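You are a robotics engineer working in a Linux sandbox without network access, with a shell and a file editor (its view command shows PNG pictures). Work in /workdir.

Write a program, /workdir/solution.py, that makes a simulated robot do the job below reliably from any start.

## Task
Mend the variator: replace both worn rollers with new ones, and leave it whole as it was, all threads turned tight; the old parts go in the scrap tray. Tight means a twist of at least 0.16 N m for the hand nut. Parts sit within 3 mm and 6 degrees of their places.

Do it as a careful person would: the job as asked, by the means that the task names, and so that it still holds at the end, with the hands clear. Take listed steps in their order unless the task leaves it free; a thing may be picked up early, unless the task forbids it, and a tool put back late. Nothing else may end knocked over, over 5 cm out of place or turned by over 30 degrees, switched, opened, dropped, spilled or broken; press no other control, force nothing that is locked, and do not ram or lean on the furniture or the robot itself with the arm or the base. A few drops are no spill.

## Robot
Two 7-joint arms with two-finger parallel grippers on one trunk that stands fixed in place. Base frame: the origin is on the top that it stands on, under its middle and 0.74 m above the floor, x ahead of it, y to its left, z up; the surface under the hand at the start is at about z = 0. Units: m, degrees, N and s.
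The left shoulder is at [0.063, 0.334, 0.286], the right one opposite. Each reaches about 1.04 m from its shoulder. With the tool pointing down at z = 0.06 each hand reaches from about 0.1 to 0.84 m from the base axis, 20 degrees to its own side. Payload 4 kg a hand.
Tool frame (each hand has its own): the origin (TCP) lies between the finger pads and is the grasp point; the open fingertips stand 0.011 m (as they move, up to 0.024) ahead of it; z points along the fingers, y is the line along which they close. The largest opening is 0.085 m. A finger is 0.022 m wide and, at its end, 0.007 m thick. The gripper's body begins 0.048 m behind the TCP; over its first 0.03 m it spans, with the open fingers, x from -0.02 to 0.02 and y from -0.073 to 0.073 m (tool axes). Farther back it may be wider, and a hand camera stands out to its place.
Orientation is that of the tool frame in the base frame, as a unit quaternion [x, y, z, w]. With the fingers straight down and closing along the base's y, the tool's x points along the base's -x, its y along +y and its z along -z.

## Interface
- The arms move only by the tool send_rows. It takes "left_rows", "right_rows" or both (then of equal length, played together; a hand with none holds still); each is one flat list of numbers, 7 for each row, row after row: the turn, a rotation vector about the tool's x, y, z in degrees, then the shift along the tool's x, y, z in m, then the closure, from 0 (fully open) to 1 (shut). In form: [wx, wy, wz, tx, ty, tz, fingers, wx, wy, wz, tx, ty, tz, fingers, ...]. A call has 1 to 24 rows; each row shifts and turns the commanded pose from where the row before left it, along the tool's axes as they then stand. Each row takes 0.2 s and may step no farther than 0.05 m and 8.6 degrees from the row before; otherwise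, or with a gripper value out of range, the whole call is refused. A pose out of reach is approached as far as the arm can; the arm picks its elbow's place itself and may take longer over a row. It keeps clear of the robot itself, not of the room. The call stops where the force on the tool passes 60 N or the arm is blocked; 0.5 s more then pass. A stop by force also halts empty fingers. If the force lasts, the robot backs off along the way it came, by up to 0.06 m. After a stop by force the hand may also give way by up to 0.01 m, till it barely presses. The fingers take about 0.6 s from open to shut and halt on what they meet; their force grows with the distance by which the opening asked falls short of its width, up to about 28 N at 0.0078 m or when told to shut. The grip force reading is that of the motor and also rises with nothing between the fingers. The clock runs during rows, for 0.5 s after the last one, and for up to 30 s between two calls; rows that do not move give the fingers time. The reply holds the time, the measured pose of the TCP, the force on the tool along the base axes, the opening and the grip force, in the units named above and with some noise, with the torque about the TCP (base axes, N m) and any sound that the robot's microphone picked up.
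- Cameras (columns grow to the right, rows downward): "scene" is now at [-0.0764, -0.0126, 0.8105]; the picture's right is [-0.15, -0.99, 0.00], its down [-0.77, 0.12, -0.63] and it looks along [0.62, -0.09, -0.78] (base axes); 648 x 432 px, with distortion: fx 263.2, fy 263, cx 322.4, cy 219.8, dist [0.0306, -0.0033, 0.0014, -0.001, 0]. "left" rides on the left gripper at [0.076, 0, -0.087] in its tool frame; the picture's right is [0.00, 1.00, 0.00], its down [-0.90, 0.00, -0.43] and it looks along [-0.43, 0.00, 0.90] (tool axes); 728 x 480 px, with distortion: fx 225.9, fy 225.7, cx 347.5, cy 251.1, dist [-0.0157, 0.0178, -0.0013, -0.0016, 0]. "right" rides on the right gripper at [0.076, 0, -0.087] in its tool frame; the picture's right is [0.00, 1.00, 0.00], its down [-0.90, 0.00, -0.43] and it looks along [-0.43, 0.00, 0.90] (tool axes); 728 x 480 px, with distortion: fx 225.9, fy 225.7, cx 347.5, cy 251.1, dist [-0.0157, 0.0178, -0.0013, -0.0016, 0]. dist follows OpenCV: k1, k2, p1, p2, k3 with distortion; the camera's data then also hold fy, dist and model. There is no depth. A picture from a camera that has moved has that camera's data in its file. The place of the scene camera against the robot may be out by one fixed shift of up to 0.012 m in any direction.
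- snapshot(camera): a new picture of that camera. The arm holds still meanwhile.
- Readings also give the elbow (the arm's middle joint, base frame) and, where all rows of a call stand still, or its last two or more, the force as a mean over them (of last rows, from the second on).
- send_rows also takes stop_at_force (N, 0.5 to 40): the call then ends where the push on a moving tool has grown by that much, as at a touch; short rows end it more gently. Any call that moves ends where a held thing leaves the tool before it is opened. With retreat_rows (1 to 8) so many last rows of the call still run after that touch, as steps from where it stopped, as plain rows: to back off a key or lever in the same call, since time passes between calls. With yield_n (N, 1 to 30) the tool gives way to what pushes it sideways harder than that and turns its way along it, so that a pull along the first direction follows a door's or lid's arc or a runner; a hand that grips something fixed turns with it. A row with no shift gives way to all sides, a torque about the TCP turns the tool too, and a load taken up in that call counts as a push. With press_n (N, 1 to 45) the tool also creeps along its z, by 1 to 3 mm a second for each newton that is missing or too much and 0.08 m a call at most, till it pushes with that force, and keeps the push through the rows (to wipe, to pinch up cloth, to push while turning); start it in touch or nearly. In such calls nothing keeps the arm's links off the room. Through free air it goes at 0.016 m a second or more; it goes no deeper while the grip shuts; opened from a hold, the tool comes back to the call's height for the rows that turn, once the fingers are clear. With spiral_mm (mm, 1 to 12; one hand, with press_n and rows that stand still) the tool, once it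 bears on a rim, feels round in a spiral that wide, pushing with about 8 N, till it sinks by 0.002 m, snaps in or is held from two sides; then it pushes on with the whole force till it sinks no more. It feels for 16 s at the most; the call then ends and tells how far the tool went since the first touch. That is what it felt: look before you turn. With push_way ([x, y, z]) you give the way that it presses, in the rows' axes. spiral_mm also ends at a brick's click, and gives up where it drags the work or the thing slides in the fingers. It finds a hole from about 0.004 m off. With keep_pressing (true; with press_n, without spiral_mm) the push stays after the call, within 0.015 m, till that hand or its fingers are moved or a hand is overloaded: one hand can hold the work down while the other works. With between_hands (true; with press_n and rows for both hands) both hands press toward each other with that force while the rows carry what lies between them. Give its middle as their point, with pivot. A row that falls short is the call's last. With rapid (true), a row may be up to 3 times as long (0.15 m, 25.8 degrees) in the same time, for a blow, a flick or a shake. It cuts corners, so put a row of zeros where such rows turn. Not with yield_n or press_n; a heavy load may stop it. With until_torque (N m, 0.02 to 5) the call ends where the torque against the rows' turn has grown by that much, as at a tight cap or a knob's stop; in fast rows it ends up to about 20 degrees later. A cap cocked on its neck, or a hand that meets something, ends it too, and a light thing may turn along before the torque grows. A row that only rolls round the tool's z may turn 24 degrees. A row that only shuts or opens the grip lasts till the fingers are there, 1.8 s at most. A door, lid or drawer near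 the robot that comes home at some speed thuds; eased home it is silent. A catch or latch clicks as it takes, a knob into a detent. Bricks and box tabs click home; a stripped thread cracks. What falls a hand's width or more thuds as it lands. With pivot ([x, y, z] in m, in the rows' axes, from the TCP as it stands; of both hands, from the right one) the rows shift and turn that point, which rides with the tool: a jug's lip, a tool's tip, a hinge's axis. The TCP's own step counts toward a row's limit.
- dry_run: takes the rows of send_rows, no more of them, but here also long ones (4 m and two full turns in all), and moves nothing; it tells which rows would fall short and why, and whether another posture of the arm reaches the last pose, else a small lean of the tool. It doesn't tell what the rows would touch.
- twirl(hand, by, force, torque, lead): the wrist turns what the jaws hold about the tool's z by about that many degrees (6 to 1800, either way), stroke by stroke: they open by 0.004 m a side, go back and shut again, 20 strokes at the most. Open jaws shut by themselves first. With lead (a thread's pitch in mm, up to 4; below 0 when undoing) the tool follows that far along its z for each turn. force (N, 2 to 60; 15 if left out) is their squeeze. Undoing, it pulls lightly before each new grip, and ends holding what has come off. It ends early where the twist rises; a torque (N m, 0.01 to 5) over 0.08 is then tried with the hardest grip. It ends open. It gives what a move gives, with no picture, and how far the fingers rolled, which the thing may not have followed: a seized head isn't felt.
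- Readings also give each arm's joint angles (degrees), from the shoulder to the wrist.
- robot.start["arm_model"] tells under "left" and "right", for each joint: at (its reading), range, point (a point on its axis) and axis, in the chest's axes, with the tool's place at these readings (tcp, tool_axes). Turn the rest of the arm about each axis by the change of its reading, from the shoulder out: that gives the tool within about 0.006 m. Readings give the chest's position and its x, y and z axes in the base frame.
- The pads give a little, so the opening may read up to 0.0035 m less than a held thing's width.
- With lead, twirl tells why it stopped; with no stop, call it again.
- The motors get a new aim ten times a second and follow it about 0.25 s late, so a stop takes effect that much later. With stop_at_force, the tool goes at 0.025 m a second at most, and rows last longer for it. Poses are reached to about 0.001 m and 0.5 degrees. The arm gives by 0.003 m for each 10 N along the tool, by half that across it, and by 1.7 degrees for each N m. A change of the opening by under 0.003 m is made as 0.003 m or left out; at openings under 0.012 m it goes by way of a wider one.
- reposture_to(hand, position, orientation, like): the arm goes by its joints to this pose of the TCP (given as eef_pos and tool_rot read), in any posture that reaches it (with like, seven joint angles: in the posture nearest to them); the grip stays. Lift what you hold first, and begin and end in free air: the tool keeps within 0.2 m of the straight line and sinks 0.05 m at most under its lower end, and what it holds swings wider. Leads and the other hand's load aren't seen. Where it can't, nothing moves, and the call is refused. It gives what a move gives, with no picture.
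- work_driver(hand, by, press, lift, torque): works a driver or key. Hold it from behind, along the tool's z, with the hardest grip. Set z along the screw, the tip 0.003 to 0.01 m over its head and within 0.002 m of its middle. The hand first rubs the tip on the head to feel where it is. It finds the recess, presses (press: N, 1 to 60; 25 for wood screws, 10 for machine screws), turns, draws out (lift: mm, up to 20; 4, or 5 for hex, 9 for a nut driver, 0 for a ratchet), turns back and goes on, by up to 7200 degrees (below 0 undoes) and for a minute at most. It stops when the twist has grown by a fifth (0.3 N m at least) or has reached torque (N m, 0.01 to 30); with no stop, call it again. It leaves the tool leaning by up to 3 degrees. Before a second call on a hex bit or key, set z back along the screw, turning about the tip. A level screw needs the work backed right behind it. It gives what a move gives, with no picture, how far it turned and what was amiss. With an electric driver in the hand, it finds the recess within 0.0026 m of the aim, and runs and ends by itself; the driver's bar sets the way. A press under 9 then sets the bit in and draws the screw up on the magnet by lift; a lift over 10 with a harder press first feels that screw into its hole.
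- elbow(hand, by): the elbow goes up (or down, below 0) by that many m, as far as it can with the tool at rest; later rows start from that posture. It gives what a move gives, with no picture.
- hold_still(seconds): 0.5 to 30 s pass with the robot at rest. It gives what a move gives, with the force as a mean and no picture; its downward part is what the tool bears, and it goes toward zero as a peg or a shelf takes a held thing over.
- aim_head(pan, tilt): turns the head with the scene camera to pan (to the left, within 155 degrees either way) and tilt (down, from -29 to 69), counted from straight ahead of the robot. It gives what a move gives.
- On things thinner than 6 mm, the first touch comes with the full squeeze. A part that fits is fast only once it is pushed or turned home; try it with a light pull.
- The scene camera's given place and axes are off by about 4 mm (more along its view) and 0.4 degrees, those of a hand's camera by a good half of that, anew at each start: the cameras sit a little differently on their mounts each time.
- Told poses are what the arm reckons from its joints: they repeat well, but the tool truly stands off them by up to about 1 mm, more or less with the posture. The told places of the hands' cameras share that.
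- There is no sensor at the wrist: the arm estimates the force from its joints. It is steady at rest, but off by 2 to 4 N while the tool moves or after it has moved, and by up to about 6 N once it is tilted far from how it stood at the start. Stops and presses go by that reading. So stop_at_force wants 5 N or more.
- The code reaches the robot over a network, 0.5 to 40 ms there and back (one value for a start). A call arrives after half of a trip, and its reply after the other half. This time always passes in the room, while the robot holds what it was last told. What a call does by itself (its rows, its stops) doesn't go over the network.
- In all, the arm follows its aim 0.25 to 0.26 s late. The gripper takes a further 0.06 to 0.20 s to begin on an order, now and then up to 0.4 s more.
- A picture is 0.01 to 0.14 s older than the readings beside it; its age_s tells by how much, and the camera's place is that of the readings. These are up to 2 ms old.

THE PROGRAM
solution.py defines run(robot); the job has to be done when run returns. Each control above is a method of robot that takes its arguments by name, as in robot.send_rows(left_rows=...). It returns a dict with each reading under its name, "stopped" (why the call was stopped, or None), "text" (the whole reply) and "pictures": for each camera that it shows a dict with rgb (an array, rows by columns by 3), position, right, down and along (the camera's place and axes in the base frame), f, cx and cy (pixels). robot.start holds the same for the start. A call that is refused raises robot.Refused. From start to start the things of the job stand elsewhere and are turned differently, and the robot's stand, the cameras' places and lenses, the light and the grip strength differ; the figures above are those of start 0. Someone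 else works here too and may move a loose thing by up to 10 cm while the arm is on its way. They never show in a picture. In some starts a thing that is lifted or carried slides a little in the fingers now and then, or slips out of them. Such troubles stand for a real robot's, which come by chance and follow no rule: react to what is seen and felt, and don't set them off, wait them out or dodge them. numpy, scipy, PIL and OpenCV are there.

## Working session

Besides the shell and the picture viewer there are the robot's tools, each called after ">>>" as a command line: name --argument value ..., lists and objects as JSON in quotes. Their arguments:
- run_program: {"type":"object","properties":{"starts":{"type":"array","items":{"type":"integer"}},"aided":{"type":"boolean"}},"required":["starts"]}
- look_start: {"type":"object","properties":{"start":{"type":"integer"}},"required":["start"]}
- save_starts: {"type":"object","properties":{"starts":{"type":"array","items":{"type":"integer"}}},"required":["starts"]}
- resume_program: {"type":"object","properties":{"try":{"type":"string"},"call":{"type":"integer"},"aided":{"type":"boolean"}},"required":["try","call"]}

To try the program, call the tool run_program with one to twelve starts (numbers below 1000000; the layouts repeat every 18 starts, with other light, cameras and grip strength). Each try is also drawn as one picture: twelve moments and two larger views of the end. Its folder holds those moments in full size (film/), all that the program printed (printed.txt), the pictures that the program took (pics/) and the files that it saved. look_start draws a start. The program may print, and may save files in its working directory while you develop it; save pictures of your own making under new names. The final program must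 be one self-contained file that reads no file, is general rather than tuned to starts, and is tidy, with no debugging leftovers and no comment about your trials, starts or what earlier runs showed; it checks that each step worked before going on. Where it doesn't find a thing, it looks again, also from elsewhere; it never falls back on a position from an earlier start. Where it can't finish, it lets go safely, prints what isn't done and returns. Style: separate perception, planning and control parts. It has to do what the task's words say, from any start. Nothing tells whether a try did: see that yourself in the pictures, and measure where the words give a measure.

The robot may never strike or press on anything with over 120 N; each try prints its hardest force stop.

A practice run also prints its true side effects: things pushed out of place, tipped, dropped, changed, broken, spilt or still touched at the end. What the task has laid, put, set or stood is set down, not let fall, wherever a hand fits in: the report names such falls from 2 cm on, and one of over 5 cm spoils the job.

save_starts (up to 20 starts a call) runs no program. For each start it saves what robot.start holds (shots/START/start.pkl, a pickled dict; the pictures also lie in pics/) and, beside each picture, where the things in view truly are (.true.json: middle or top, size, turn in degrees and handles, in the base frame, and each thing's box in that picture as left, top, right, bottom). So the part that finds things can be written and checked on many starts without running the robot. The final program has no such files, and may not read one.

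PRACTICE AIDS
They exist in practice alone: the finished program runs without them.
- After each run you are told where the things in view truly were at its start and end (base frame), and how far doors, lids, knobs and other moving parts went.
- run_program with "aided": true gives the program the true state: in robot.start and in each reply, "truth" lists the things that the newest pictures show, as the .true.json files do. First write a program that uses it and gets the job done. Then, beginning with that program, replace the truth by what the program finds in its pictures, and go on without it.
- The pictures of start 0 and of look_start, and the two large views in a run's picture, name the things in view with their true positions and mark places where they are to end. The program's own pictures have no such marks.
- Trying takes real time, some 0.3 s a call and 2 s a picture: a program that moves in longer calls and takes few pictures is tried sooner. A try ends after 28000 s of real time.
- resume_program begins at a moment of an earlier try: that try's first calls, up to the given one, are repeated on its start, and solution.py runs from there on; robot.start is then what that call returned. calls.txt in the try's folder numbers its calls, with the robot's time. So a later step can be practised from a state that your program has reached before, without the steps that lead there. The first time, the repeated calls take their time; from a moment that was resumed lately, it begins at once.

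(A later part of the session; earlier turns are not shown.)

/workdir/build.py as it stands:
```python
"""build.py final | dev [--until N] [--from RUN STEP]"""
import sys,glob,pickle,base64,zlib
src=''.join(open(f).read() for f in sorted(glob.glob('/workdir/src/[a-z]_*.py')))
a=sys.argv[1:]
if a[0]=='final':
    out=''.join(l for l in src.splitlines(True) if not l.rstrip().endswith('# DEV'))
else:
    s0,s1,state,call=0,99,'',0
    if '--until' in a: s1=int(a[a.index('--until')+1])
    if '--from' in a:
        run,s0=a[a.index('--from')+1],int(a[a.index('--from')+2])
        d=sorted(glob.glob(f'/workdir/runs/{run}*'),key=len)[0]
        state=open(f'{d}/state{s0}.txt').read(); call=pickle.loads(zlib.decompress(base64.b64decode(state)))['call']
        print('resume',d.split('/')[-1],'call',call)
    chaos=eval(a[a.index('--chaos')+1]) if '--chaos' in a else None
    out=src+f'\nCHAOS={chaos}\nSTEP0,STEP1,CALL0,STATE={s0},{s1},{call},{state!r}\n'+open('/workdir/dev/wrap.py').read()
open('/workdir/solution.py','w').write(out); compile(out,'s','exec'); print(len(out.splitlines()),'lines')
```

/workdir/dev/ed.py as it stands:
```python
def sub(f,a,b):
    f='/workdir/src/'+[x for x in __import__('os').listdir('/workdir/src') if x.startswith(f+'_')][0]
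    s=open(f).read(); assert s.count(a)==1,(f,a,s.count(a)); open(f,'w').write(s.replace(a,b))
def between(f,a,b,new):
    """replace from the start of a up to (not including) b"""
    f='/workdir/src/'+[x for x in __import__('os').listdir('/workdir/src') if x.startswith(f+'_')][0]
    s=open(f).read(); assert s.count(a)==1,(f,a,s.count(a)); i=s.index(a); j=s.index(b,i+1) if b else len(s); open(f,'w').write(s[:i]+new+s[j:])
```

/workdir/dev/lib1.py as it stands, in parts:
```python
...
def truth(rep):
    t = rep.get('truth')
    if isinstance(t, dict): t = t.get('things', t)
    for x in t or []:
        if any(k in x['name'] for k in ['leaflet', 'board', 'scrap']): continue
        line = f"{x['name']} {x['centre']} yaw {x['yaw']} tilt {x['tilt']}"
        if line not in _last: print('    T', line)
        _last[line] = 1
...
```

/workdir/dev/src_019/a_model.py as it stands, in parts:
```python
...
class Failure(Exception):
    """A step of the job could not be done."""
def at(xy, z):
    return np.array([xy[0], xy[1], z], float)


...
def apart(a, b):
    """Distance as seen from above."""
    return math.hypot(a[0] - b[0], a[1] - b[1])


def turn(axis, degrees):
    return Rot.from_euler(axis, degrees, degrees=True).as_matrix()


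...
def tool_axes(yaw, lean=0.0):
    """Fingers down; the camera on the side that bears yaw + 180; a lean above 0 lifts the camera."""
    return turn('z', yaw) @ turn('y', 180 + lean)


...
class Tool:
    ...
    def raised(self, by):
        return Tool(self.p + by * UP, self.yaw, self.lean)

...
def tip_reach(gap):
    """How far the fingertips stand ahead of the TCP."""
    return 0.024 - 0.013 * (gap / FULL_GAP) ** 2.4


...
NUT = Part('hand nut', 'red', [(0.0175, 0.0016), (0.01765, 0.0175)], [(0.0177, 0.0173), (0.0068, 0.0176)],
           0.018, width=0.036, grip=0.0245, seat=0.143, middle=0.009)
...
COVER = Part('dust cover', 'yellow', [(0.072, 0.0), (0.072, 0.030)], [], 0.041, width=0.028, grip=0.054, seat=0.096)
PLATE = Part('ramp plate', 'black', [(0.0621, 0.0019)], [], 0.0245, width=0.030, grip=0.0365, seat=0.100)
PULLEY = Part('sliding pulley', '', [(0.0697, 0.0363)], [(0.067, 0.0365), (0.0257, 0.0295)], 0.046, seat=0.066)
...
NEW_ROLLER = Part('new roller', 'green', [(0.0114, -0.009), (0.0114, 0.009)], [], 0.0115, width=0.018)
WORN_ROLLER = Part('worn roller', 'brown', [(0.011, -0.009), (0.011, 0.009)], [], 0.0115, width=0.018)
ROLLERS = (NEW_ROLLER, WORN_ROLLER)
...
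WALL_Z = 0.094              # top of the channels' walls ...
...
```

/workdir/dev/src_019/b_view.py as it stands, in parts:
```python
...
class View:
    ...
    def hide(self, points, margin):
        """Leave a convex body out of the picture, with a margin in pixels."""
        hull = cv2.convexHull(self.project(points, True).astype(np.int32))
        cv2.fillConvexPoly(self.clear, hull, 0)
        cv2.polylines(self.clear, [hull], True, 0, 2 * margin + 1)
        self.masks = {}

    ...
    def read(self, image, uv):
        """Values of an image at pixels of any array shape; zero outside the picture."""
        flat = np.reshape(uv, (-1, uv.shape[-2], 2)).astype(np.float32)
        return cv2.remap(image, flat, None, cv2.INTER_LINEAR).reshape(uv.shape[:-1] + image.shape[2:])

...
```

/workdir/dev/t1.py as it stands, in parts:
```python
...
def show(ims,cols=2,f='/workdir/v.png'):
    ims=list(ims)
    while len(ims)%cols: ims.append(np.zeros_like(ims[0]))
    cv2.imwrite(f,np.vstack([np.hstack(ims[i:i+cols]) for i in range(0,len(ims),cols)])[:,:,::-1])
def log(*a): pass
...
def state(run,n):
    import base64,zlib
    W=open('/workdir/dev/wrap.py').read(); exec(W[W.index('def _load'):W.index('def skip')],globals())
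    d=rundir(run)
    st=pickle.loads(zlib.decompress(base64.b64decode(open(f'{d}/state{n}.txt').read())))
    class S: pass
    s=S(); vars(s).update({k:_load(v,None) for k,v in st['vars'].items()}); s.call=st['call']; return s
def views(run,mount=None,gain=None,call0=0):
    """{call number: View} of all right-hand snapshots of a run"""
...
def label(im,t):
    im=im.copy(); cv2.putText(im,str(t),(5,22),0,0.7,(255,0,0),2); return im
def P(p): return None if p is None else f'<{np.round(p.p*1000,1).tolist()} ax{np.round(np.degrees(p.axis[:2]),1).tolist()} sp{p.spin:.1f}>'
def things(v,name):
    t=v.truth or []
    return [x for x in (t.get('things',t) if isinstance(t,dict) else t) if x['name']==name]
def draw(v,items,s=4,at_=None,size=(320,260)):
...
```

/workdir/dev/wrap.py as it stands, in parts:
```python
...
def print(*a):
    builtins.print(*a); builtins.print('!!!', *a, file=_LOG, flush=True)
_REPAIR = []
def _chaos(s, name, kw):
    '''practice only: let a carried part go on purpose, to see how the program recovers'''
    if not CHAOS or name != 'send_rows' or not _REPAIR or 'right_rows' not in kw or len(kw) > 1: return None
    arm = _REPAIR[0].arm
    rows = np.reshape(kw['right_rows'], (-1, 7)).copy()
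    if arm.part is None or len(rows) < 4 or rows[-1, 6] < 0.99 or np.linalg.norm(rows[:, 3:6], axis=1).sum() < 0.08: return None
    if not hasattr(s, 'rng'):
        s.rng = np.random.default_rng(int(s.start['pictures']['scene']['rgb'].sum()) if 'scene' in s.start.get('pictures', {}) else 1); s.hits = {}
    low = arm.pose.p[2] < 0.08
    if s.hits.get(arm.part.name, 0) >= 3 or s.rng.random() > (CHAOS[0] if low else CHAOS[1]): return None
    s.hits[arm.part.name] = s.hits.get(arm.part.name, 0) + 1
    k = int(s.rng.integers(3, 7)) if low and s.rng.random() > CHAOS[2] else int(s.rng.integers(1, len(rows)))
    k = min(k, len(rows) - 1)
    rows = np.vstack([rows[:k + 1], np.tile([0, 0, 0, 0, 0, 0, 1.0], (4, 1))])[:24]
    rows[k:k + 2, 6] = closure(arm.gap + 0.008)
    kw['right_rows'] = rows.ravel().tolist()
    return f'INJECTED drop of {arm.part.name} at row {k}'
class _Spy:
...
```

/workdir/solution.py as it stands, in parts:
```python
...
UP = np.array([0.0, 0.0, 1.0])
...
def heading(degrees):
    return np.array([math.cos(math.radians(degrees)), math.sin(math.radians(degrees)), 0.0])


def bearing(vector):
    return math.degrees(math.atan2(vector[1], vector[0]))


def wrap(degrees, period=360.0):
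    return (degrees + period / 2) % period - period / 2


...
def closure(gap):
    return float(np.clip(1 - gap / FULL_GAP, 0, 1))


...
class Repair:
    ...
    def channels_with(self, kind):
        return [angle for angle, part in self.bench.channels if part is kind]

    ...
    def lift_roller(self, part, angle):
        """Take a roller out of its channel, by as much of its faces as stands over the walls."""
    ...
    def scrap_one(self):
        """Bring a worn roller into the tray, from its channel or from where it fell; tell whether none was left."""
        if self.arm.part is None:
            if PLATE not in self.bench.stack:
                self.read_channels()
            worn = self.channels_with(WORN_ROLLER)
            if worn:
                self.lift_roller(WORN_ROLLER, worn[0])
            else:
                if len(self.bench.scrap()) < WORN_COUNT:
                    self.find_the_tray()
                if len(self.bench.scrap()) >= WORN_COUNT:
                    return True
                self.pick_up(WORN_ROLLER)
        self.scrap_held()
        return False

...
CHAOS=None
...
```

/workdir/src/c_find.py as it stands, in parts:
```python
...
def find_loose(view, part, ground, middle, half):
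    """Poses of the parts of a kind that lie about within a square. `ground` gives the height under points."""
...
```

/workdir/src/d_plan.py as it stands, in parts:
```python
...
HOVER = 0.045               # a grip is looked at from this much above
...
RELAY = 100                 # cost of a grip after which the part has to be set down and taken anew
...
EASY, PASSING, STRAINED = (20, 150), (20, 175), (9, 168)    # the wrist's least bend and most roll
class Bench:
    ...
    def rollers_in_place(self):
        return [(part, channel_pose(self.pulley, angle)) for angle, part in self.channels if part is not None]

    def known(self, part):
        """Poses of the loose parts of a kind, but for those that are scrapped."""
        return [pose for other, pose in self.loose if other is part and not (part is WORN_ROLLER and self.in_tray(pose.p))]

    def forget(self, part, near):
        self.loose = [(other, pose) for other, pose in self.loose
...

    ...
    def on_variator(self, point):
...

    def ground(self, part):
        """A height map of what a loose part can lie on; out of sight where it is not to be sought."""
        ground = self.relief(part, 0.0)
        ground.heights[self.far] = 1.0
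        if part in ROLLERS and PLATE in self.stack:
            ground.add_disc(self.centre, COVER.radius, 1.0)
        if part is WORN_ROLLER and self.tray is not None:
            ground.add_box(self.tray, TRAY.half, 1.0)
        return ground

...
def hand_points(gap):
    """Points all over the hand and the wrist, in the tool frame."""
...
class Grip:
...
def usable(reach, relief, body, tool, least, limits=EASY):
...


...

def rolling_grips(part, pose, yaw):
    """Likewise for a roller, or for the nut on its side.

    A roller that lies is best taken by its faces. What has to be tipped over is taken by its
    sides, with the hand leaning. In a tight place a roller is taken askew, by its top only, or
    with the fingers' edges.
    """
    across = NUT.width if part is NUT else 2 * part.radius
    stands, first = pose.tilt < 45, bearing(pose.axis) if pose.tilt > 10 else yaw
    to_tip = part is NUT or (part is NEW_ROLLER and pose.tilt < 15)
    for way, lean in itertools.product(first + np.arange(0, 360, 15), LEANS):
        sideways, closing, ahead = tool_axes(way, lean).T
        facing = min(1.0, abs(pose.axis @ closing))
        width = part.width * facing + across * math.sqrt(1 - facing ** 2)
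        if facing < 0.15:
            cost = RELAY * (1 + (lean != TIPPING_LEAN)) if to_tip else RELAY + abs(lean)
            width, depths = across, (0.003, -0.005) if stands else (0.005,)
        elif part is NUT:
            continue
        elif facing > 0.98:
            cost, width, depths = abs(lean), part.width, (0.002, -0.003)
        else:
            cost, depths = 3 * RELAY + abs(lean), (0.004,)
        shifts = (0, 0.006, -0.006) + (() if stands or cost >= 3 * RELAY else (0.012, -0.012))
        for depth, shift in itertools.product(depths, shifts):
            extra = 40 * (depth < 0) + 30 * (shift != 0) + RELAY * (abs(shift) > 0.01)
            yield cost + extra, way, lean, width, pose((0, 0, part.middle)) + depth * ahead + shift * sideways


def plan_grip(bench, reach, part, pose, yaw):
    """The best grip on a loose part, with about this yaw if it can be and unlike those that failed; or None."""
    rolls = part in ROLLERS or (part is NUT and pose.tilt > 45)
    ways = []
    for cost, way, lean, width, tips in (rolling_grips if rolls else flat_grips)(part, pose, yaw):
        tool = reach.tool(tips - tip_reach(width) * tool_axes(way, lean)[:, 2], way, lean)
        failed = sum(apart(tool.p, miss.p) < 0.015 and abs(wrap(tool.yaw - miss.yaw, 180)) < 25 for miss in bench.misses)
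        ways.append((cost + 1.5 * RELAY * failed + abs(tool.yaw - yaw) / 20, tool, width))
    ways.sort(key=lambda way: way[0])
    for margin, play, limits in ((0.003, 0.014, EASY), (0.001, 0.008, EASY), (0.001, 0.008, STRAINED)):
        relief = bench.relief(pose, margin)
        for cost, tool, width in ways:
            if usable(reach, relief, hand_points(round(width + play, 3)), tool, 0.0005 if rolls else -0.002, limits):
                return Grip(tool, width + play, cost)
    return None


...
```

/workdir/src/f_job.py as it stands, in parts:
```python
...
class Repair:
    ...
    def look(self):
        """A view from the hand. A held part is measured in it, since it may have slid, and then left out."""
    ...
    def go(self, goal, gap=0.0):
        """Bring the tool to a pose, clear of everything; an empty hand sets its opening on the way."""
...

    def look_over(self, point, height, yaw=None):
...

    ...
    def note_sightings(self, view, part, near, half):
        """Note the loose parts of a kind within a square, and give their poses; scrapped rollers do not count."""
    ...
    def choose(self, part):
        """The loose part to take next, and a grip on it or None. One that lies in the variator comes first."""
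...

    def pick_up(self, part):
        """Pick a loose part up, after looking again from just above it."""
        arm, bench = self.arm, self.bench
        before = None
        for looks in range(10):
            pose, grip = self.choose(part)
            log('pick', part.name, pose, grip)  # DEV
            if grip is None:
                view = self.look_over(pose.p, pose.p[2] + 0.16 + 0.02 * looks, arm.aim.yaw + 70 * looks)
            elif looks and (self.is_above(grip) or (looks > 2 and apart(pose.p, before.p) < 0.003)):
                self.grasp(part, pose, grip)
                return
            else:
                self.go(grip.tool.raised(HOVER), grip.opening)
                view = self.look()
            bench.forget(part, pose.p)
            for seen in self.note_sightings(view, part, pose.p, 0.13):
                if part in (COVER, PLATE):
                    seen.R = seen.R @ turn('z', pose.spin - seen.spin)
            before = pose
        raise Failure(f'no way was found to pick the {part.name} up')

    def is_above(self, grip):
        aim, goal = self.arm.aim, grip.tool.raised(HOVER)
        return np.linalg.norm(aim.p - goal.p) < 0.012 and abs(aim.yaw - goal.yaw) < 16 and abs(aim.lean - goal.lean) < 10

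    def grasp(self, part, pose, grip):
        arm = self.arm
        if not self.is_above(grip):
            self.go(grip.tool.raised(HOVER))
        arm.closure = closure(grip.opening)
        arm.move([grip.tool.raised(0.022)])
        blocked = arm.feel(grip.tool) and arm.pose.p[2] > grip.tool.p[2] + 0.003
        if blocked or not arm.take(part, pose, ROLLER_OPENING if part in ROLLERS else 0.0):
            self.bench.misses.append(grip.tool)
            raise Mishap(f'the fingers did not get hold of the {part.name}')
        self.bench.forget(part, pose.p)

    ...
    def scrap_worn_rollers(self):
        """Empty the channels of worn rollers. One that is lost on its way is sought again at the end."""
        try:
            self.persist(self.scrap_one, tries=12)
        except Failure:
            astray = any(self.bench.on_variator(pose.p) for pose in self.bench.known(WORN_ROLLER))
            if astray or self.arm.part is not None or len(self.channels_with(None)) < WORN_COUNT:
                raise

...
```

```bash
cd /workdir; grep -n "INJECT\|!!!\|=== step\|channels\|pick " runs/018_start24/log.txt | cut -c1-260 | head -60
```

```text
1:=== step 0 find the variator (after call 0)
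18:=== step 1 undo the hand nut (after call 9)
60:=== step 2 take the washer off (after call 39)
74:!!! Trying again: the washer slipped out of the fingers.
94:    pick washer <[713.4, -96.1, 9.0] ax[0.0, 0.0] sp-0.0> -> <[713.0, -97.0, 9.0] ax[0.0, 0.0] sp0.0> G(T<[713.4, -96.1, 32.6] y-180.0 l0.0> cost=4)
99:60 150.8 send 10  [681.3, -85.9, 48.2] y-145.4 g0.0 F[0.2, -0.1, -0.9] Tz0.05 j-8,9  INJECTED drop of washer at row 5
100:!!! Trying again: the washer slipped out of the fingers.
117:    pick washer <[683.3, -85.3, 9.0] ax[-0.0, 0.0] sp0.0> -> <[683.1, -85.4, 9.0] ax[-0.0, 0.0] sp0.0> G(T<[683.3, -85.3, 32.6] y-90.0 l0.0> cost=0)
126:=== step 3 take the dust cover off (after call 77)
142:=== step 4 take the ramp plate off (after call 87)
158:=== step 5 put the worn rollers in the scrap tray (after call 97)
172:    channels [519.5, -227.9] 0.25 30.25 [n w n n w n] []
196:    channels [520.0, -228.1] 0.5 30.5 [n None n n w n] []
202:118 233.2 send 6  [501.5, -261.4, 205.4] y-119.3 g0.0 F[-1.6, -1.3, 0.4] Tz0.03 j-16,45  INJECTED drop of worn roller at row 1
203:!!! Trying again: the worn roller slipped out of the fingers.
215:    channels [519.5, -227.8] 0.5 30.5 [n None n n None n] []
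233:    pick worn roller <[579.6, -344.0, 10.9] ax[-22.7, 52.6] sp157.4> -> None G(T<[579.6, -344.0, 29.4] y-246.6 l0.0> cost=108)
241:    pick worn roller <[518.6, -270.8, 104.3] ax[4.0, -8.4] sp1.0> -> None G(T<[523.8, -282.7, 129.6] y-246.6 l-27.0> cost=140)
249:    pick worn roller <[519.2, -271.5, 92.7] ax[2.0, -12.3] sp-2.0> -> <[519.1, -272.9, 90.8] ax[-0.3, -0.3] sp-0.7> None
253:    pick worn roller <[519.1, -272.9, 90.8] ax[-0.3, -0.3] sp-0.7> -> None None
261:    pick worn roller <[518.5, -270.6, 104.7] ax[4.4, -9.9] sp1.4> -> <[526.6, -293.6, 118.5] ax[2.5, 0.8] sp1.0> G(T<[521.5, -283.1, 130.1] y-256.6 l-27.0> cost=140)
265:    pick worn roller <[526.6, -293.6, 118.5] ax[2.5, 0.8] sp1.0> -> <[526.5, -290.6, 117.1] ax[1.9, 6.9] sp-0.3> G(T<[528.7, -302.6, 136.8] y-256.6 l-27.0> cost=100)
269:!!! Trying again: the fingers missed the worn roller.
285:    channels [520.4, -228.7] 1.75 31.75 [n None n n None n] []
298:    pick worn roller <[519.9, -270.4, 104.3] ax[2.3, -9.6] sp-0.4> -> None G(T<[522.9, -283.0, 129.7] y-256.6 l-27.0> cost=142)
306:    pick worn roller <[520.3, -271.0, 104.3] ax[-0.9, -8.8] sp-3.7> -> <[528.3, -294.0, 118.6] ax[2.3, 0.3] sp0.7> G(T<[523.3, -283.6, 129.7] y-256.6 l-27.0> cost=140)
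310:    pick worn roller <[528.3, -294.0, 118.6] ax[2.3, 0.3] sp0.7> -> <[528.0, -291.7, 116.9] ax[2.3, 5.1] sp0.1> G(T<[530.5, -303.0, 136.8] y-256.6 l-27.0> cost=100)
314:!!! Trying again: the fingers missed the worn roller.
326:    channels [520.1, -228.9] 0.75 30.75 [n None n n None n] []
339:    pick worn roller <[519.3, -270.7, 104.8] ax[1.7, -11.1] sp2.1> -> None G(T<[526.4, -281.5, 130.2] y-236.6 l-27.0> cost=141)
351:    pick worn roller <[575.8, -344.4, 10.9] ax[36.4, 44.3] sp152.2> -> None G(T<[575.8, -344.4, 32.6] y-219.4 l0.0> cost=6)
359:    pick worn roller <[520.9, -274.3, 90.8] ax[3.1, 6.1] sp0.5> -> <[518.8, -270.1, 105.5] ax[-55.6, -13.3] sp14.3> None
363:    pick worn roller <[518.8, -270.1, 105.5] ax[-55.6, -13.3] sp14.3> -> None G(T<[518.8, -270.1, 132.2] y-76.5 l0.0> cost=40)
372:    pick worn roller <[518.3, -270.4, 104.4] ax[1.4, -10.1] sp-2.2> -> None G(T<[521.3, -283.0, 129.8] y-256.5 l-27.0> cost=149)
380:    pick worn roller <[519.0, -271.0, 104.7] ax[3.8, -9.9] sp1.8> -> None G(T<[522.0, -283.6, 130.1] y-256.5 l-27.0> cost=140)
388:    pick worn roller <[519.0, -271.1, 104.3] ax[3.7, -8.5] sp0.1> -> <[518.5, -272.5, 102.8] ax[-55.6, -12.4] sp-164.9> G(T<[522.1, -283.7, 129.7] y-256.5 l-27.0> cost=140)
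393:!!! Trying again: the fingers missed the worn roller.
405:    channels [520.1, -229.0] 0 30 [n None n n None n] [<[519.4, -273.6, 92.8] ax[9.6, -8.5] sp0.2>]
414:    pick worn roller <[519.4, -273.6, 92.8] ax[9.6, -8.5] sp0.2> -> None None
422:    pick worn roller <[519.9, -269.9, 106.6] ax[-22.3, 51.1] sp114.5> -> <[519.2, -269.9, 106.2] ax[-55.8, -12.3] sp8.7> None
426:    pick worn roller <[519.2, -269.9, 106.2] ax[-55.8, -12.3] sp8.7> -> None G(T<[519.2, -269.9, 127.8] y-77.6 l0.0> cost=3)
434:    pick worn roller <[517.9, -270.6, 104.5] ax[3.4, -10.5] sp-0.3> -> <[522.8, -385.0, 9.1] ax[-0.0, 0.0] sp0.0> G(T<[519.6, -257.7, 129.9] y-97.6 l-27.0> cost=141)
438:    pick worn roller <[522.8, -385.0, 9.1] ax[-0.0, 0.0] sp0.0> -> None G(T<[531.4, -381.4, 27.4] y-157.6 l-27.0> cost=103)
446:    pick worn roller <[518.7, -272.2, 103.0] ax[-0.1, 1.2] sp-0.1> -> <[517.6, -273.1, 103.1] ax[-55.5, -14.3] sp-133.8> G(T<[521.5, -284.8, 128.4] y-257.6 l-27.0> cost=145)
451:!!! Trying again: the fingers missed the worn roller.
467:    channels [519.9, -229.0] -1 29 [n None n n None n] []
480:    pick worn roller <[517.5, -270.9, 104.4] ax[1.2, -9.0] sp2.0> -> None G(T<[520.7, -283.5, 129.8] y-255.5 l-27.0> cost=142)
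488:    pick worn roller <[517.9, -270.7, 105.0] ax[1.6, -11.8] sp-2.2> -> None G(T<[521.2, -283.2, 130.4] y-255.5 l-27.0> cost=140)
496:    pick worn roller <[518.1, -270.9, 104.8] ax[3.8, -10.7] sp-0.3> -> <[519.8, -271.7, 102.6] ax[57.1, -0.1] sp-8.5> G(T<[521.3, -283.4, 130.2] y-255.5 l-27.0> cost=140)
500:    pick worn roller <[519.8, -271.7, 102.6] ax[57.1, -0.1] sp-8.5> -> <[516.5, -272.6, 105.0] ax[57.0, 5.8] sp15.7> G(T<[519.8, -271.7, 129.3] y-270.1 l0.0> cost=41)
504:!!! Trying again: the fingers missed the worn roller.
517:    channels [519.9, -228.8] -0.5 29.5 [n None n n None n] [<[519.4, -273.3, 96.0] ax[-20.6, 51.1] sp114.2>]
526:    pick worn roller <[519.4, -273.3, 96.0] ax[-20.6, 51.1] sp114.2> -> <[519.7, -271.7, 94.3] ax[-8.6, 54.6] sp96.1> None
530:    pick worn roller <[519.7, -271.7, 94.3] ax[-8.6, 54.6] sp96.1> -> <[520.1, -274.0, 92.6] ax[-24.6, 51.7] sp116.8> None
534:    pick worn roller <[520.1, -274.0, 92.6] ax[-24.6, 51.7] sp116.8> -> None None
543:    pick worn roller <[517.7, -271.6, 103.5] ax[1.0, -4.9] sp-0.6> -> None G(T<[521.3, -284.0, 128.8] y-254.2 l-27.0> cost=151)
551:    pick worn roller <[520.2, -272.3, 94.9] ax[-14.1, 53.8] sp106.1> -> <[520.0, -274.6, 92.7] ax[23.4, -52.2] sp112.2> None
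555:    pick worn roller <[520.0, -274.6, 92.7] ax[23.4, -52.2] sp112.2> -> <[520.4, -274.9, 92.5] ax[17.9, -54.4] sp-67.6> None
559:    pick worn roller <[520.4, -274.9, 92.5] ax[17.9, -54.4] sp-67.6> -> <[520.5, -273.9, 92.7] ax[31.6, -47.7] sp125.6> None
563:    pick worn roller <[520.5, -273.9, 92.7] ax[31.6, -47.7] sp125.6> -> <[520.1, -273.7, 92.8] ax[-28.8, 49.5] sp106.8> None
```

```bash
cd /workdir; cat > dev/pk.py <<'E'
exec(open('/workdir/dev/t1.py').read())
V=views('018_start24')
st=state('018_start24',5)
ks=[k for k in V if 118<k<200]
ims=[]
for k in ks[:12]:
    v=V[k]
    t=[x for x in things(v,'worn roller')+things(v,'old roller')]
    print(k,np.round(v.camera.p,3),[ (x['name'],np.round(np.array(x['centre'])*1000).tolist(),x.get('tilt')) for x in (v.truth.get('things') if isinstance(v.truth,dict) else v.truth or []) if 'roller' in x['name'] and abs(x['centre'][1]+0.272)<0.01 and abs(x['centre'][0]-.52)<0.01])
    ims.append(label(draw(v,[],4,(0.520,-0.272,0.101),(200,170)),k))
show(ims,4)
E
python dev/pk.py
```

```text
122 [ 0.52 -0.23  0.29] [('worn roller', [520.0, -272.0, 101.0], 145)]
124 [ 0.75 -0.15  0.29] [('worn roller', [520.0, -272.0, 101.0], 145)]
126 [ 0.5  -0.26  0.3 ] [('worn roller', [520.0, -272.0, 101.0], 145)]
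128 [ 0.35 -0.07  0.36] [('worn roller', [520.0, -272.0, 101.0], 145)]
130 [ 0.61 -0.41  0.16] []
132 [ 0.5  -0.26  0.3 ] [('worn roller', [520.0, -272.0, 101.0], 145)]
134 [ 0.57 -0.38  0.22] [('worn roller', [520.0, -272.0, 101.0], 145)]
136 [ 0.5  -0.26  0.3 ] [('worn roller', [520.0, -272.0, 101.0], 145)]
138 [ 0.52 -0.27  0.29] [('worn roller', [520.0, -272.0, 101.0], 145)]
140 [ 0.52 -0.27  0.31] [('worn roller', [520.0, -272.0, 101.0], 145)]
142 [ 0.5  -0.26  0.3 ] [('worn roller', [520.0, -272.0, 101.0], 145)]
144 [ 0.55 -0.39  0.22] [('worn roller', [520.0, -272.0, 101.0], 145)]
```

View /workdir/v.png

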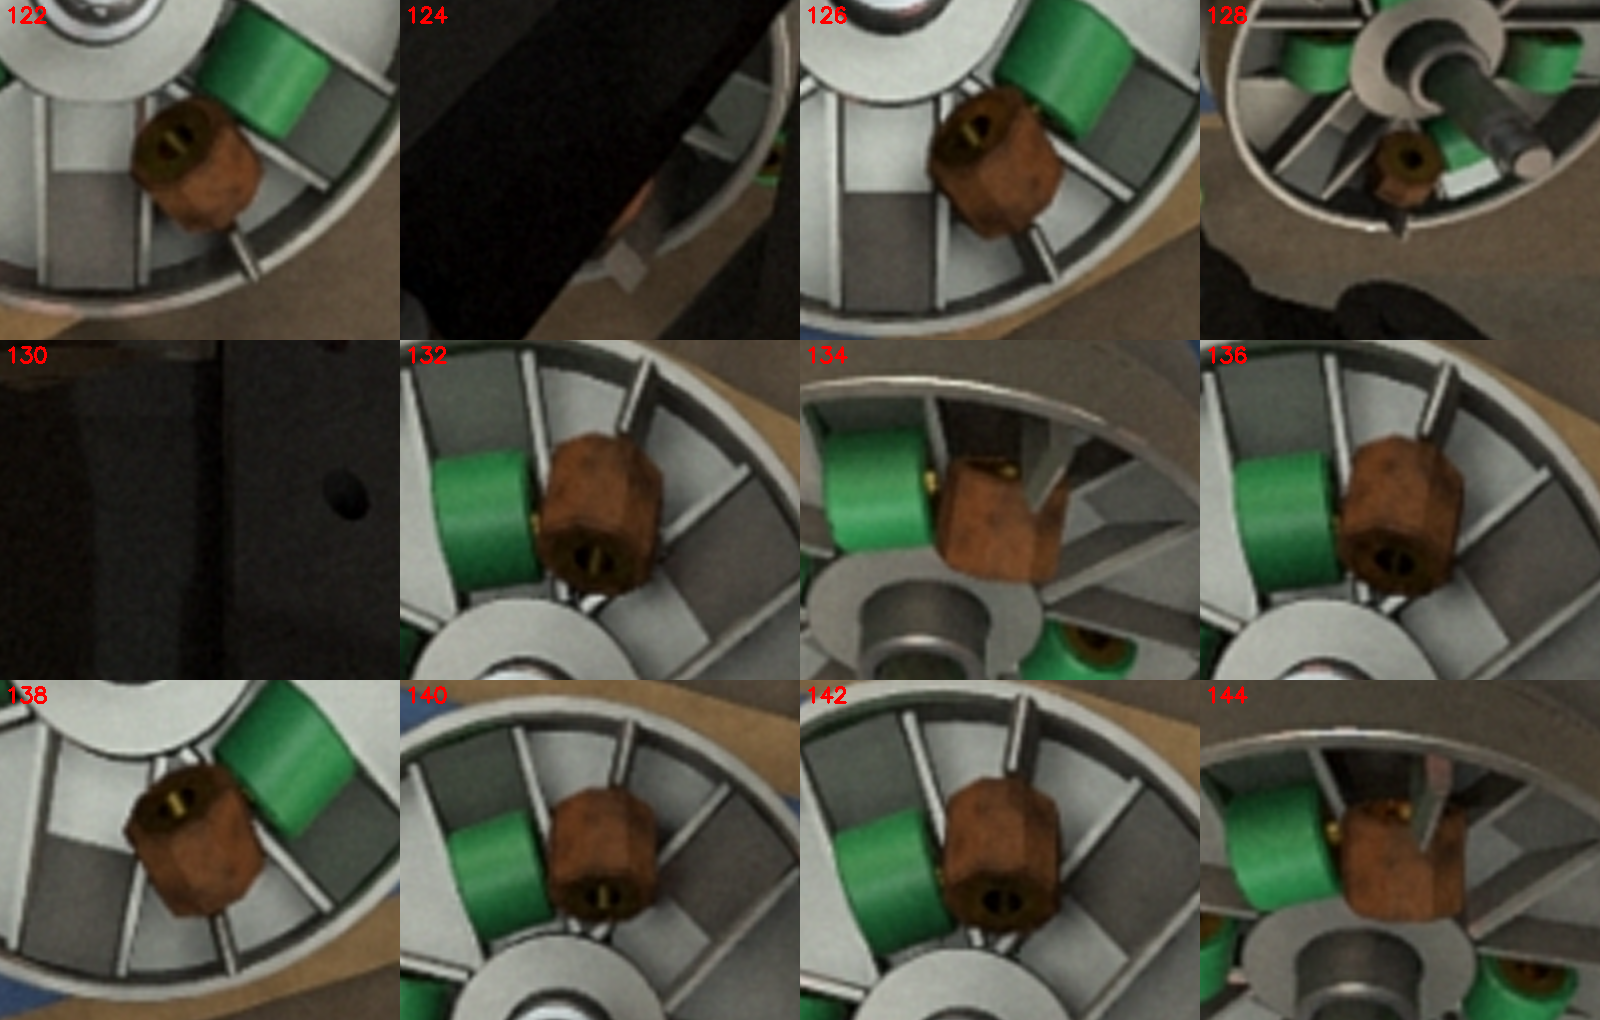

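```bash
cd /workdir; cat dev/ed.py; cat > /tmp/e1.py <<'E'
exec(open('dev/ed.py').read())
sub('d','''def plan_grip(bench, reach, part, pose, yaw):
    """The best grip on a loose part, with about this yaw if it can be and unlike those that failed; or None."""
    rolls = part in ROLLERS or (part is NUT and pose.tilt > 45)
    ways = []
    for cost, way, lean, width, tips in (rolling_grips if rolls else flat_grips)(part, pose, yaw):
''','''def groping_grips(part, pose, yaw):
    """Likewise for a roller astray in the pulley, whose height is unsure: from above, as deep as can be."""
    for way, above, shift in itertools.product(yaw + np.arange(0, 360, 10), np.arange(0.0015, 0.014, 0.002), (0, 0.005, -0.005)):
        sideways, closing, _ = tool_axes(way).T
        width = breadth(part, pose, closing)
        cost = RELAY + 5000 * above + 2000 * abs(shift) + 3000 * (width - part.width)
        yield cost, way, 0, width, at(pose.p, WALL_Z + above) + shift * sideways


def plan_grip(bench, reach, part, pose, yaw):
    """The best grip on a loose part, with about this yaw if it can be and unlike those that failed; or None."""
    rolls, astray = part in ROLLERS or (part is NUT and pose.tilt > 45), bench.in_pulley(part, pose)
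    ways = []
    for cost, way, lean, width, tips in (groping_grips if astray else rolling_grips if rolls else flat_grips)(part, pose, yaw):
''')
sub('d','''    for margin, play, limits in ((0.003, 0.014, EASY), (0.001, 0.008, EASY), (0.001, 0.008, STRAINED)):
        relief = bench.relief(pose, margin)
        for cost, tool, width in ways:
            if usable(reach, relief, hand_points(round(width + play, 3)), tool, 0.0005 if rolls else -0.002, limits):
                return Grip(tool, width + play, cost)
''','''    roomy, tight = [(0.003, 0.014, EASY)], [(0.001, 0.008, EASY), (0.001, 0.008, STRAINED)]
    for margin, play, limits in tight if astray else roomy + tight:
        relief = bench.relief(pose, margin)
        for cost, tool, width in ways:
            gaps = (width + play, width, part.width) if astray else (width + play,)
            if all(usable(reach, relief, hand_points(round(gap, 3)), tool, 0.0005 if rolls else -0.002, limits) for gap in gaps):
                return Grip(tool, width + play, cost)
''')
sub('d','''def rolling_grips(part, pose, yaw):
''','''def breadth(part, pose, closing):
    """How wide a roller is between fingers that close along this line."""
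    facing = min(1.0, abs(pose.axis @ closing))
    return part.width * facing + 2 * part.radius * math.sqrt(1 - facing ** 2)


def rolling_grips(part, pose, yaw):
''')
sub('d','''        facing = min(1.0, abs(pose.axis @ closing))
        width = part.width * facing + across * math.sqrt(1 - facing ** 2)
        if facing''','''        facing = abs(pose.axis @ closing)
        if facing''')
sub('d','''            cost, depths = 3 * RELAY + abs(lean), (0.004,)''','''            cost, width, depths = 3 * RELAY + abs(lean), breadth(part, pose, closing), (0.004,)''')
sub('d','''    def ground(self, part):''','''    def in_pulley(self, part, pose):
        """Whether a loose part is a roller that lies on the open pulley."""
        return part in ROLLERS and self.on_variator(pose.p) and pose.p[2] > PULLEY.seat

    def ground(self, part):''')
between('f','''    def pick_up(self, part):''','''    def is_above(self, grip):''','''    def pick_up(self, part):
        """Pick a loose part up, after looking again from just above it. In the pulley it shows best from overhead."""
        arm, bench = self.arm, self.bench
        view = before = None
        for looks in range(10):
            pose, grip = self.choose(part)
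            log('pick', part.name, pose, grip)  # DEV
            astray = bench.in_pulley(part, pose)
            if grip is not None and looks:
                steady = looks > 2 and apart(pose.p, before.p) < 0.003
                if apart(view.camera.p, pose.p) < 0.03 if astray else self.is_above(grip) or steady:
                    self.grasp(part, pose, grip)
                    return
            if grip is None or astray:
                view = self.look_over(pose.p, pose.p[2] + 0.16 + 0.02 * looks, arm.aim.yaw + 70 * looks)
            else:
                self.go(grip.tool.raised(HOVER), grip.opening)
                view = self.look()
            bench.forget(part, pose.p)
            for seen in self.note_sightings(view, part, pose.p, 0.13):
                if part in (COVER, PLATE):
                    seen.R = seen.R @ turn('z', pose.spin - seen.spin)
            before = pose
        raise Failure(f'no way was found to pick the {part.name} up')

''')
sub('f','''            self.go(grip.tool.raised(HOVER))
        arm.closure''','''            self.go(grip.tool.raised(HOVER), grip.opening)
        arm.closure''')
sub('f','''astray = any(self.bench.on_variator(pose.p) for pose in self.bench.known(WORN_ROLLER))''','''astray = any(self.bench.in_pulley(WORN_ROLLER, pose) for pose in self.bench.known(WORN_ROLLER))''')
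E
python /tmp/e1.py; grep -n "def is_above" -A4 src/f_job.py
cat > dev/pk.py <<'E'
exec(open('/workdir/dev/t1.py').read())
import time
V=views('018_start24')
st=state('018_start24',5); b=st.bench
b.pulley=np.array([.5195,-.2278]); b.posts=30.5
b.channels=[(0.5+60*k,p) for k,p in enumerate([NEW_ROLLER,None,NEW_ROLLER,NEW_ROLLER,None,NEW_ROLLER])]
for k in (122,126,132,138,140,142):
    v=V[k]
    for roller,pose in b.rollers_in_place(): v.hide(pose(roller.outline),3)
    t=time.time()
    ps=find_loose(v,WORN_ROLLER,b.ground(WORN_ROLLER).under,np.array([.52,-.272]),0.05)
    for p in ps:
        b.misses=[]
        for n in range(4):
            g=plan_grip(b,st.arm.reach,WORN_ROLLER,p,-90)
            print(k,P(p),g and (np.round(g.tool.p*1000,1),round(g.tool.yaw),round(g.opening*1000,1),round(g.cost), 'tips',round((g.tool.p[2]-tip_reach(g.opening-.008))*1000,1)),round(time.time()-t,2))
            if g is None: break
            b.misses.append(g.tool)
E
python dev/pk.py
```

```text
def sub(f,a,b):
    f='/workdir/src/'+[x for x in __import__('os').listdir('/workdir/src') if x.startswith(f+'_')][0]
    s=open(f).read(); assert s.count(a)==1,(f,a,s.count(a)); open(f,'w').write(s.replace(a,b))
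def between(f,a,b,new):
    """replace from the start of a up to (not including) b"""
    f='/workdir/src/'+[x for x in __import__('os').listdir('/workdir/src') if x.startswith(f+'_')][0]
    s=open(f).read(); assert s.count(a)==1,(f,a,s.count(a)); i=s.index(a); j=s.index(b,i+1) if b else len(s); open(f,'w').write(s[:i]+new+s[j:])
254:    def is_above(self, grip):
255-        aim, goal = self.arm.aim, grip.tool.raised(HOVER)
256-        return np.linalg.norm(aim.p - goal.p) < 0.012 and abs(aim.yaw - goal.yaw) < 16 and abs(aim.lean - goal.lean) < 10
257-
258-    def grasp(self, part, pose, grip):
122 <[519.4, -272.5, 92.5] ax[17.6, -32.7] sp-61.9> (array([ 519.4, -272.5,  128.9]), -70, np.float64(31.6), 175, 'tips', np.float64(105.5)) 0.23
122 <[519.4, -272.5, 92.5] ax[17.6, -32.7] sp-61.9> (array([ 519.4, -272.5,  128.6]), -100, np.float64(35.4), 186, 'tips', np.float64(105.5)) 0.33
122 <[519.4, -272.5, 92.5] ax[17.6, -32.7] sp-61.9> (array([ 519.4, -272.5,  128.9]), -70, np.float64(31.6), 325, 'tips', np.float64(105.5)) 0.48
122 <[519.4, -272.5, 92.5] ax[17.6, -32.7] sp-61.9> (array([ 519.4, -272.5,  128.6]), -100, np.float64(35.4), 336, 'tips', np.float64(105.5)) 0.61
126 <[518.2, -269.9, 103.6] ax[1.7, -12.9] sp-0.3> (array([ 518.2, -269.9,  129. ]), -80, np.float64(30.2), 171, 'tips', np.float64(105.5)) 0.22
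126 <[518.2, -269.9, 103.6] ax[1.7, -12.9] sp-0.3> (array([ 519.9, -265.2,  128.9]), -110, np.float64(31.8), 186, 'tips', np.float64(105.5)) 0.33
126 <[518.2, -269.9, 103.6] ax[1.7, -12.9] sp-0.3> (array([ 518.2, -269.9,  129. ]), -80, np.float64(30.2), 321, 'tips', np.float64(105.5)) 0.48
126 <[518.2, -269.9, 103.6] ax[1.7, -12.9] sp-0.3> (array([ 519.9, -265.2,  128.9]), -110, np.float64(31.8), 336, 'tips', np.float64(105.5)) 0.61
132 <[520.8, -271.1, 92.7] ax[-1.6, -37.8] sp-119.2> (array([ 520.8, -271.1,  129. ]), -90, np.float64(30.5), 171, 'tips', np.float64(105.5)) 0.2
132 <[520.8, -271.1, 92.7] ax[-1.6, -37.8] sp-119.2> (array([ 523.3, -266.7,  128.7]), -120, np.float64(34.4), 194, 'tips', np.float64(105.5)) 0.32
132 <[520.8, -271.1, 92.7] ax[-1.6, -37.8] sp-119.2> (array([ 518.3, -266.7,  128.7]), -60, np.float64(34.9), 196, 'tips', np.float64(105.5)) 0.41
132 <[520.8, -271.1, 92.7] ax[-1.6, -37.8] sp-119.2> (array([ 520.8, -271.1,  129. ]), -90, np.float64(30.5), 321, 'tips', np.float64(105.5)) 0.52
138 <[519.0, -270.2, 91.9] ax[-12.2, 45.1] sp120.2> (array([ 519. , -270.2,  128.9]), -80, np.float64(31.3), 174, 'tips', np.float64(105.5)) 0.16
138 <[519.0, -270.2, 91.9] ax[-12.2, 45.1] sp120.2> (array([ 520.7, -265.6,  128.6]), -110, np.float64(35.9), 198, 'tips', np.float64(105.5)) 0.28
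138 <[519.0, -270.2, 91.9] ax[-12.2, 45.1] sp120.2> (array([ 519. , -270.2,  128.9]), -80, np.float64(31.3), 324, 'tips', np.float64(105.5)) 0.43
138 <[519.0, -270.2, 91.9] ax[-12.2, 45.1] sp120.2> (array([ 520.7, -265.6,  128.6]), -110, np.float64(35.9), 348, 'tips', np.float64(105.5)) 0.56
140 <[519.5, -271.4, 91.5] ax[15.3, -44.1] sp-57.7> (array([ 519.5, -271.4,  129. ]), -70, np.float64(30.2), 171, 'tips', np.float64(105.5)) 0.25
140 <[519.5, -271.4, 91.5] ax[15.3, -44.1] sp-57.7> (array([ 519.5, -271.4,  128.6]), -100, np.float64(35.3), 186, 'tips', np.float64(105.5)) 0.35
140 <[519.5, -271.4, 91.5] ax[15.3, -44.1] sp-57.7> (array([ 519.5, -271.4,  129. ]), -70, np.float64(30.2), 321, 'tips', np.float64(105.5)) 0.49
140 <[519.5, -271.4, 91.5] ax[15.3, -44.1] sp-57.7> (array([ 519.5, -271.4,  128.6]), -100, np.float64(35.3), 336, 'tips', np.float64(105.5)) 0.62
142 <[520.0, -271.6, 92.4] ax[11.8, -39.6] sp-59.2> (array([ 520. , -271.6,  129. ]), -70, np.float64(30.7), 173, 'tips', np.float64(105.5)) 0.27
142 <[520.0, -271.6, 92.4] ax[11.8, -39.6] sp-59.2> (array([ 520. , -271.6,  128.7]), -100, np.float64(34.6), 184, 'tips', np.float64(105.5)) 0.37
142 <[520.0, -271.6, 92.4] ax[11.8, -39.6] sp-59.2> (array([ 520. , -271.6,  129. ]), -70, np.float64(30.7), 323, 'tips', np.float64(105.5)) 0.51
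142 <[520.0, -271.6, 92.4] ax[11.8, -39.6] sp-59.2> (array([ 520. , -271.6,  128.7]), -100, np.float64(34.6), 334, 'tips', np.float64(105.5)) 0.63
```

```bash
cd /workdir; cat > /tmp/e2.py <<'E'
exec(open('dev/ed.py').read())
sub('f','''            worn = self.channels_with(WORN_ROLLER)
            if worn:
                self.lift_roller(WORN_ROLLER, worn[0])
''','''            worn = self.channels_with(WORN_ROLLER)
            if self.bench.astray(WORN_ROLLER):
                self.pick_up(WORN_ROLLER)
            elif worn:
                self.lift_roller(WORN_ROLLER, worn[0])
''')
sub('f','''            astray = any(self.bench.in_pulley(WORN_ROLLER, pose) for pose in self.bench.known(WORN_ROLLER))
            if astray or self.arm.part''','''            if self.bench.astray(WORN_ROLLER) or self.arm.part''')
sub('d','''    def ground(self, part):''','''    def astray(self, part):
        return any(self.in_pulley(part, pose) for pose in self.known(part))

    def ground(self, part):''')
s=open('dev/wrap.py').read()
s=s.replace('''    rows = np.reshape(kw['right_rows'], (-1, 7)).copy()
''','''    rows = np.reshape(kw['right_rows'], (-1, 7)).copy()
    if CHAOS == 'pulley':
        if arm.part not in ROLLERS or apart(arm.pose.p, _REPAIR[0].bench.centre) > 0.06 or not 0.14 < arm.pose.p[2] < 0.165 or rows[-1, 6] < 0.99: return None
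        if not hasattr(s, 'rng'):
            s.rng = np.random.default_rng(int(s.start['pictures']['scene']['rgb'].sum()) if 'scene' in s.start.get('pictures', {}) else 1); s.hits = {}
        if s.hits.get(arm.part.name, 0) >= 3 or s.rng.random() > 0.8: return None
        s.hits[arm.part.name] = s.hits.get(arm.part.name, 0) + 1
        out = heading(bearing(arm.pose.p - at(_REPAIR[0].bench.centre, 0)))
        shift = arm.pose.R.T @ (out * s.rng.uniform(0, 0.012) + np.cross(UP, out) * s.rng.uniform(-0.024, 0.024) + UP * (s.rng.uniform(0.142, 0.155) - arm.pose.p[2]))
        rows = np.tile([0, 0, 0, 0, 0, 0, 1.0], (10, 1)); rows[:2, 3:6] = shift / 2; rows[3:6, 6] = closure(arm.gap + 0.008); rows[6, 5] = -0.02
        kw['right_rows'] = rows.ravel().tolist()
        return f'INJECTED drop of {arm.part.name} over the pulley'
''')
s=s.replace('''out=src+f'\\nCHAOS={chaos}''','''out=src+f'\\nCHAOS={chaos!r}''')
open('dev/wrap.py','w').write(s)
s=open('build.py').read()
s=s.replace('CHAOS={chaos}','CHAOS={chaos!r}')
open('build.py','w').write(s)
E
python /tmp/e2.py; python build.py dev --until 6 --chaos "'pulley'"; grep -n "^CHAOS" solution.py
```

```text
2181 lines
2065:CHAOS='pulley'
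```

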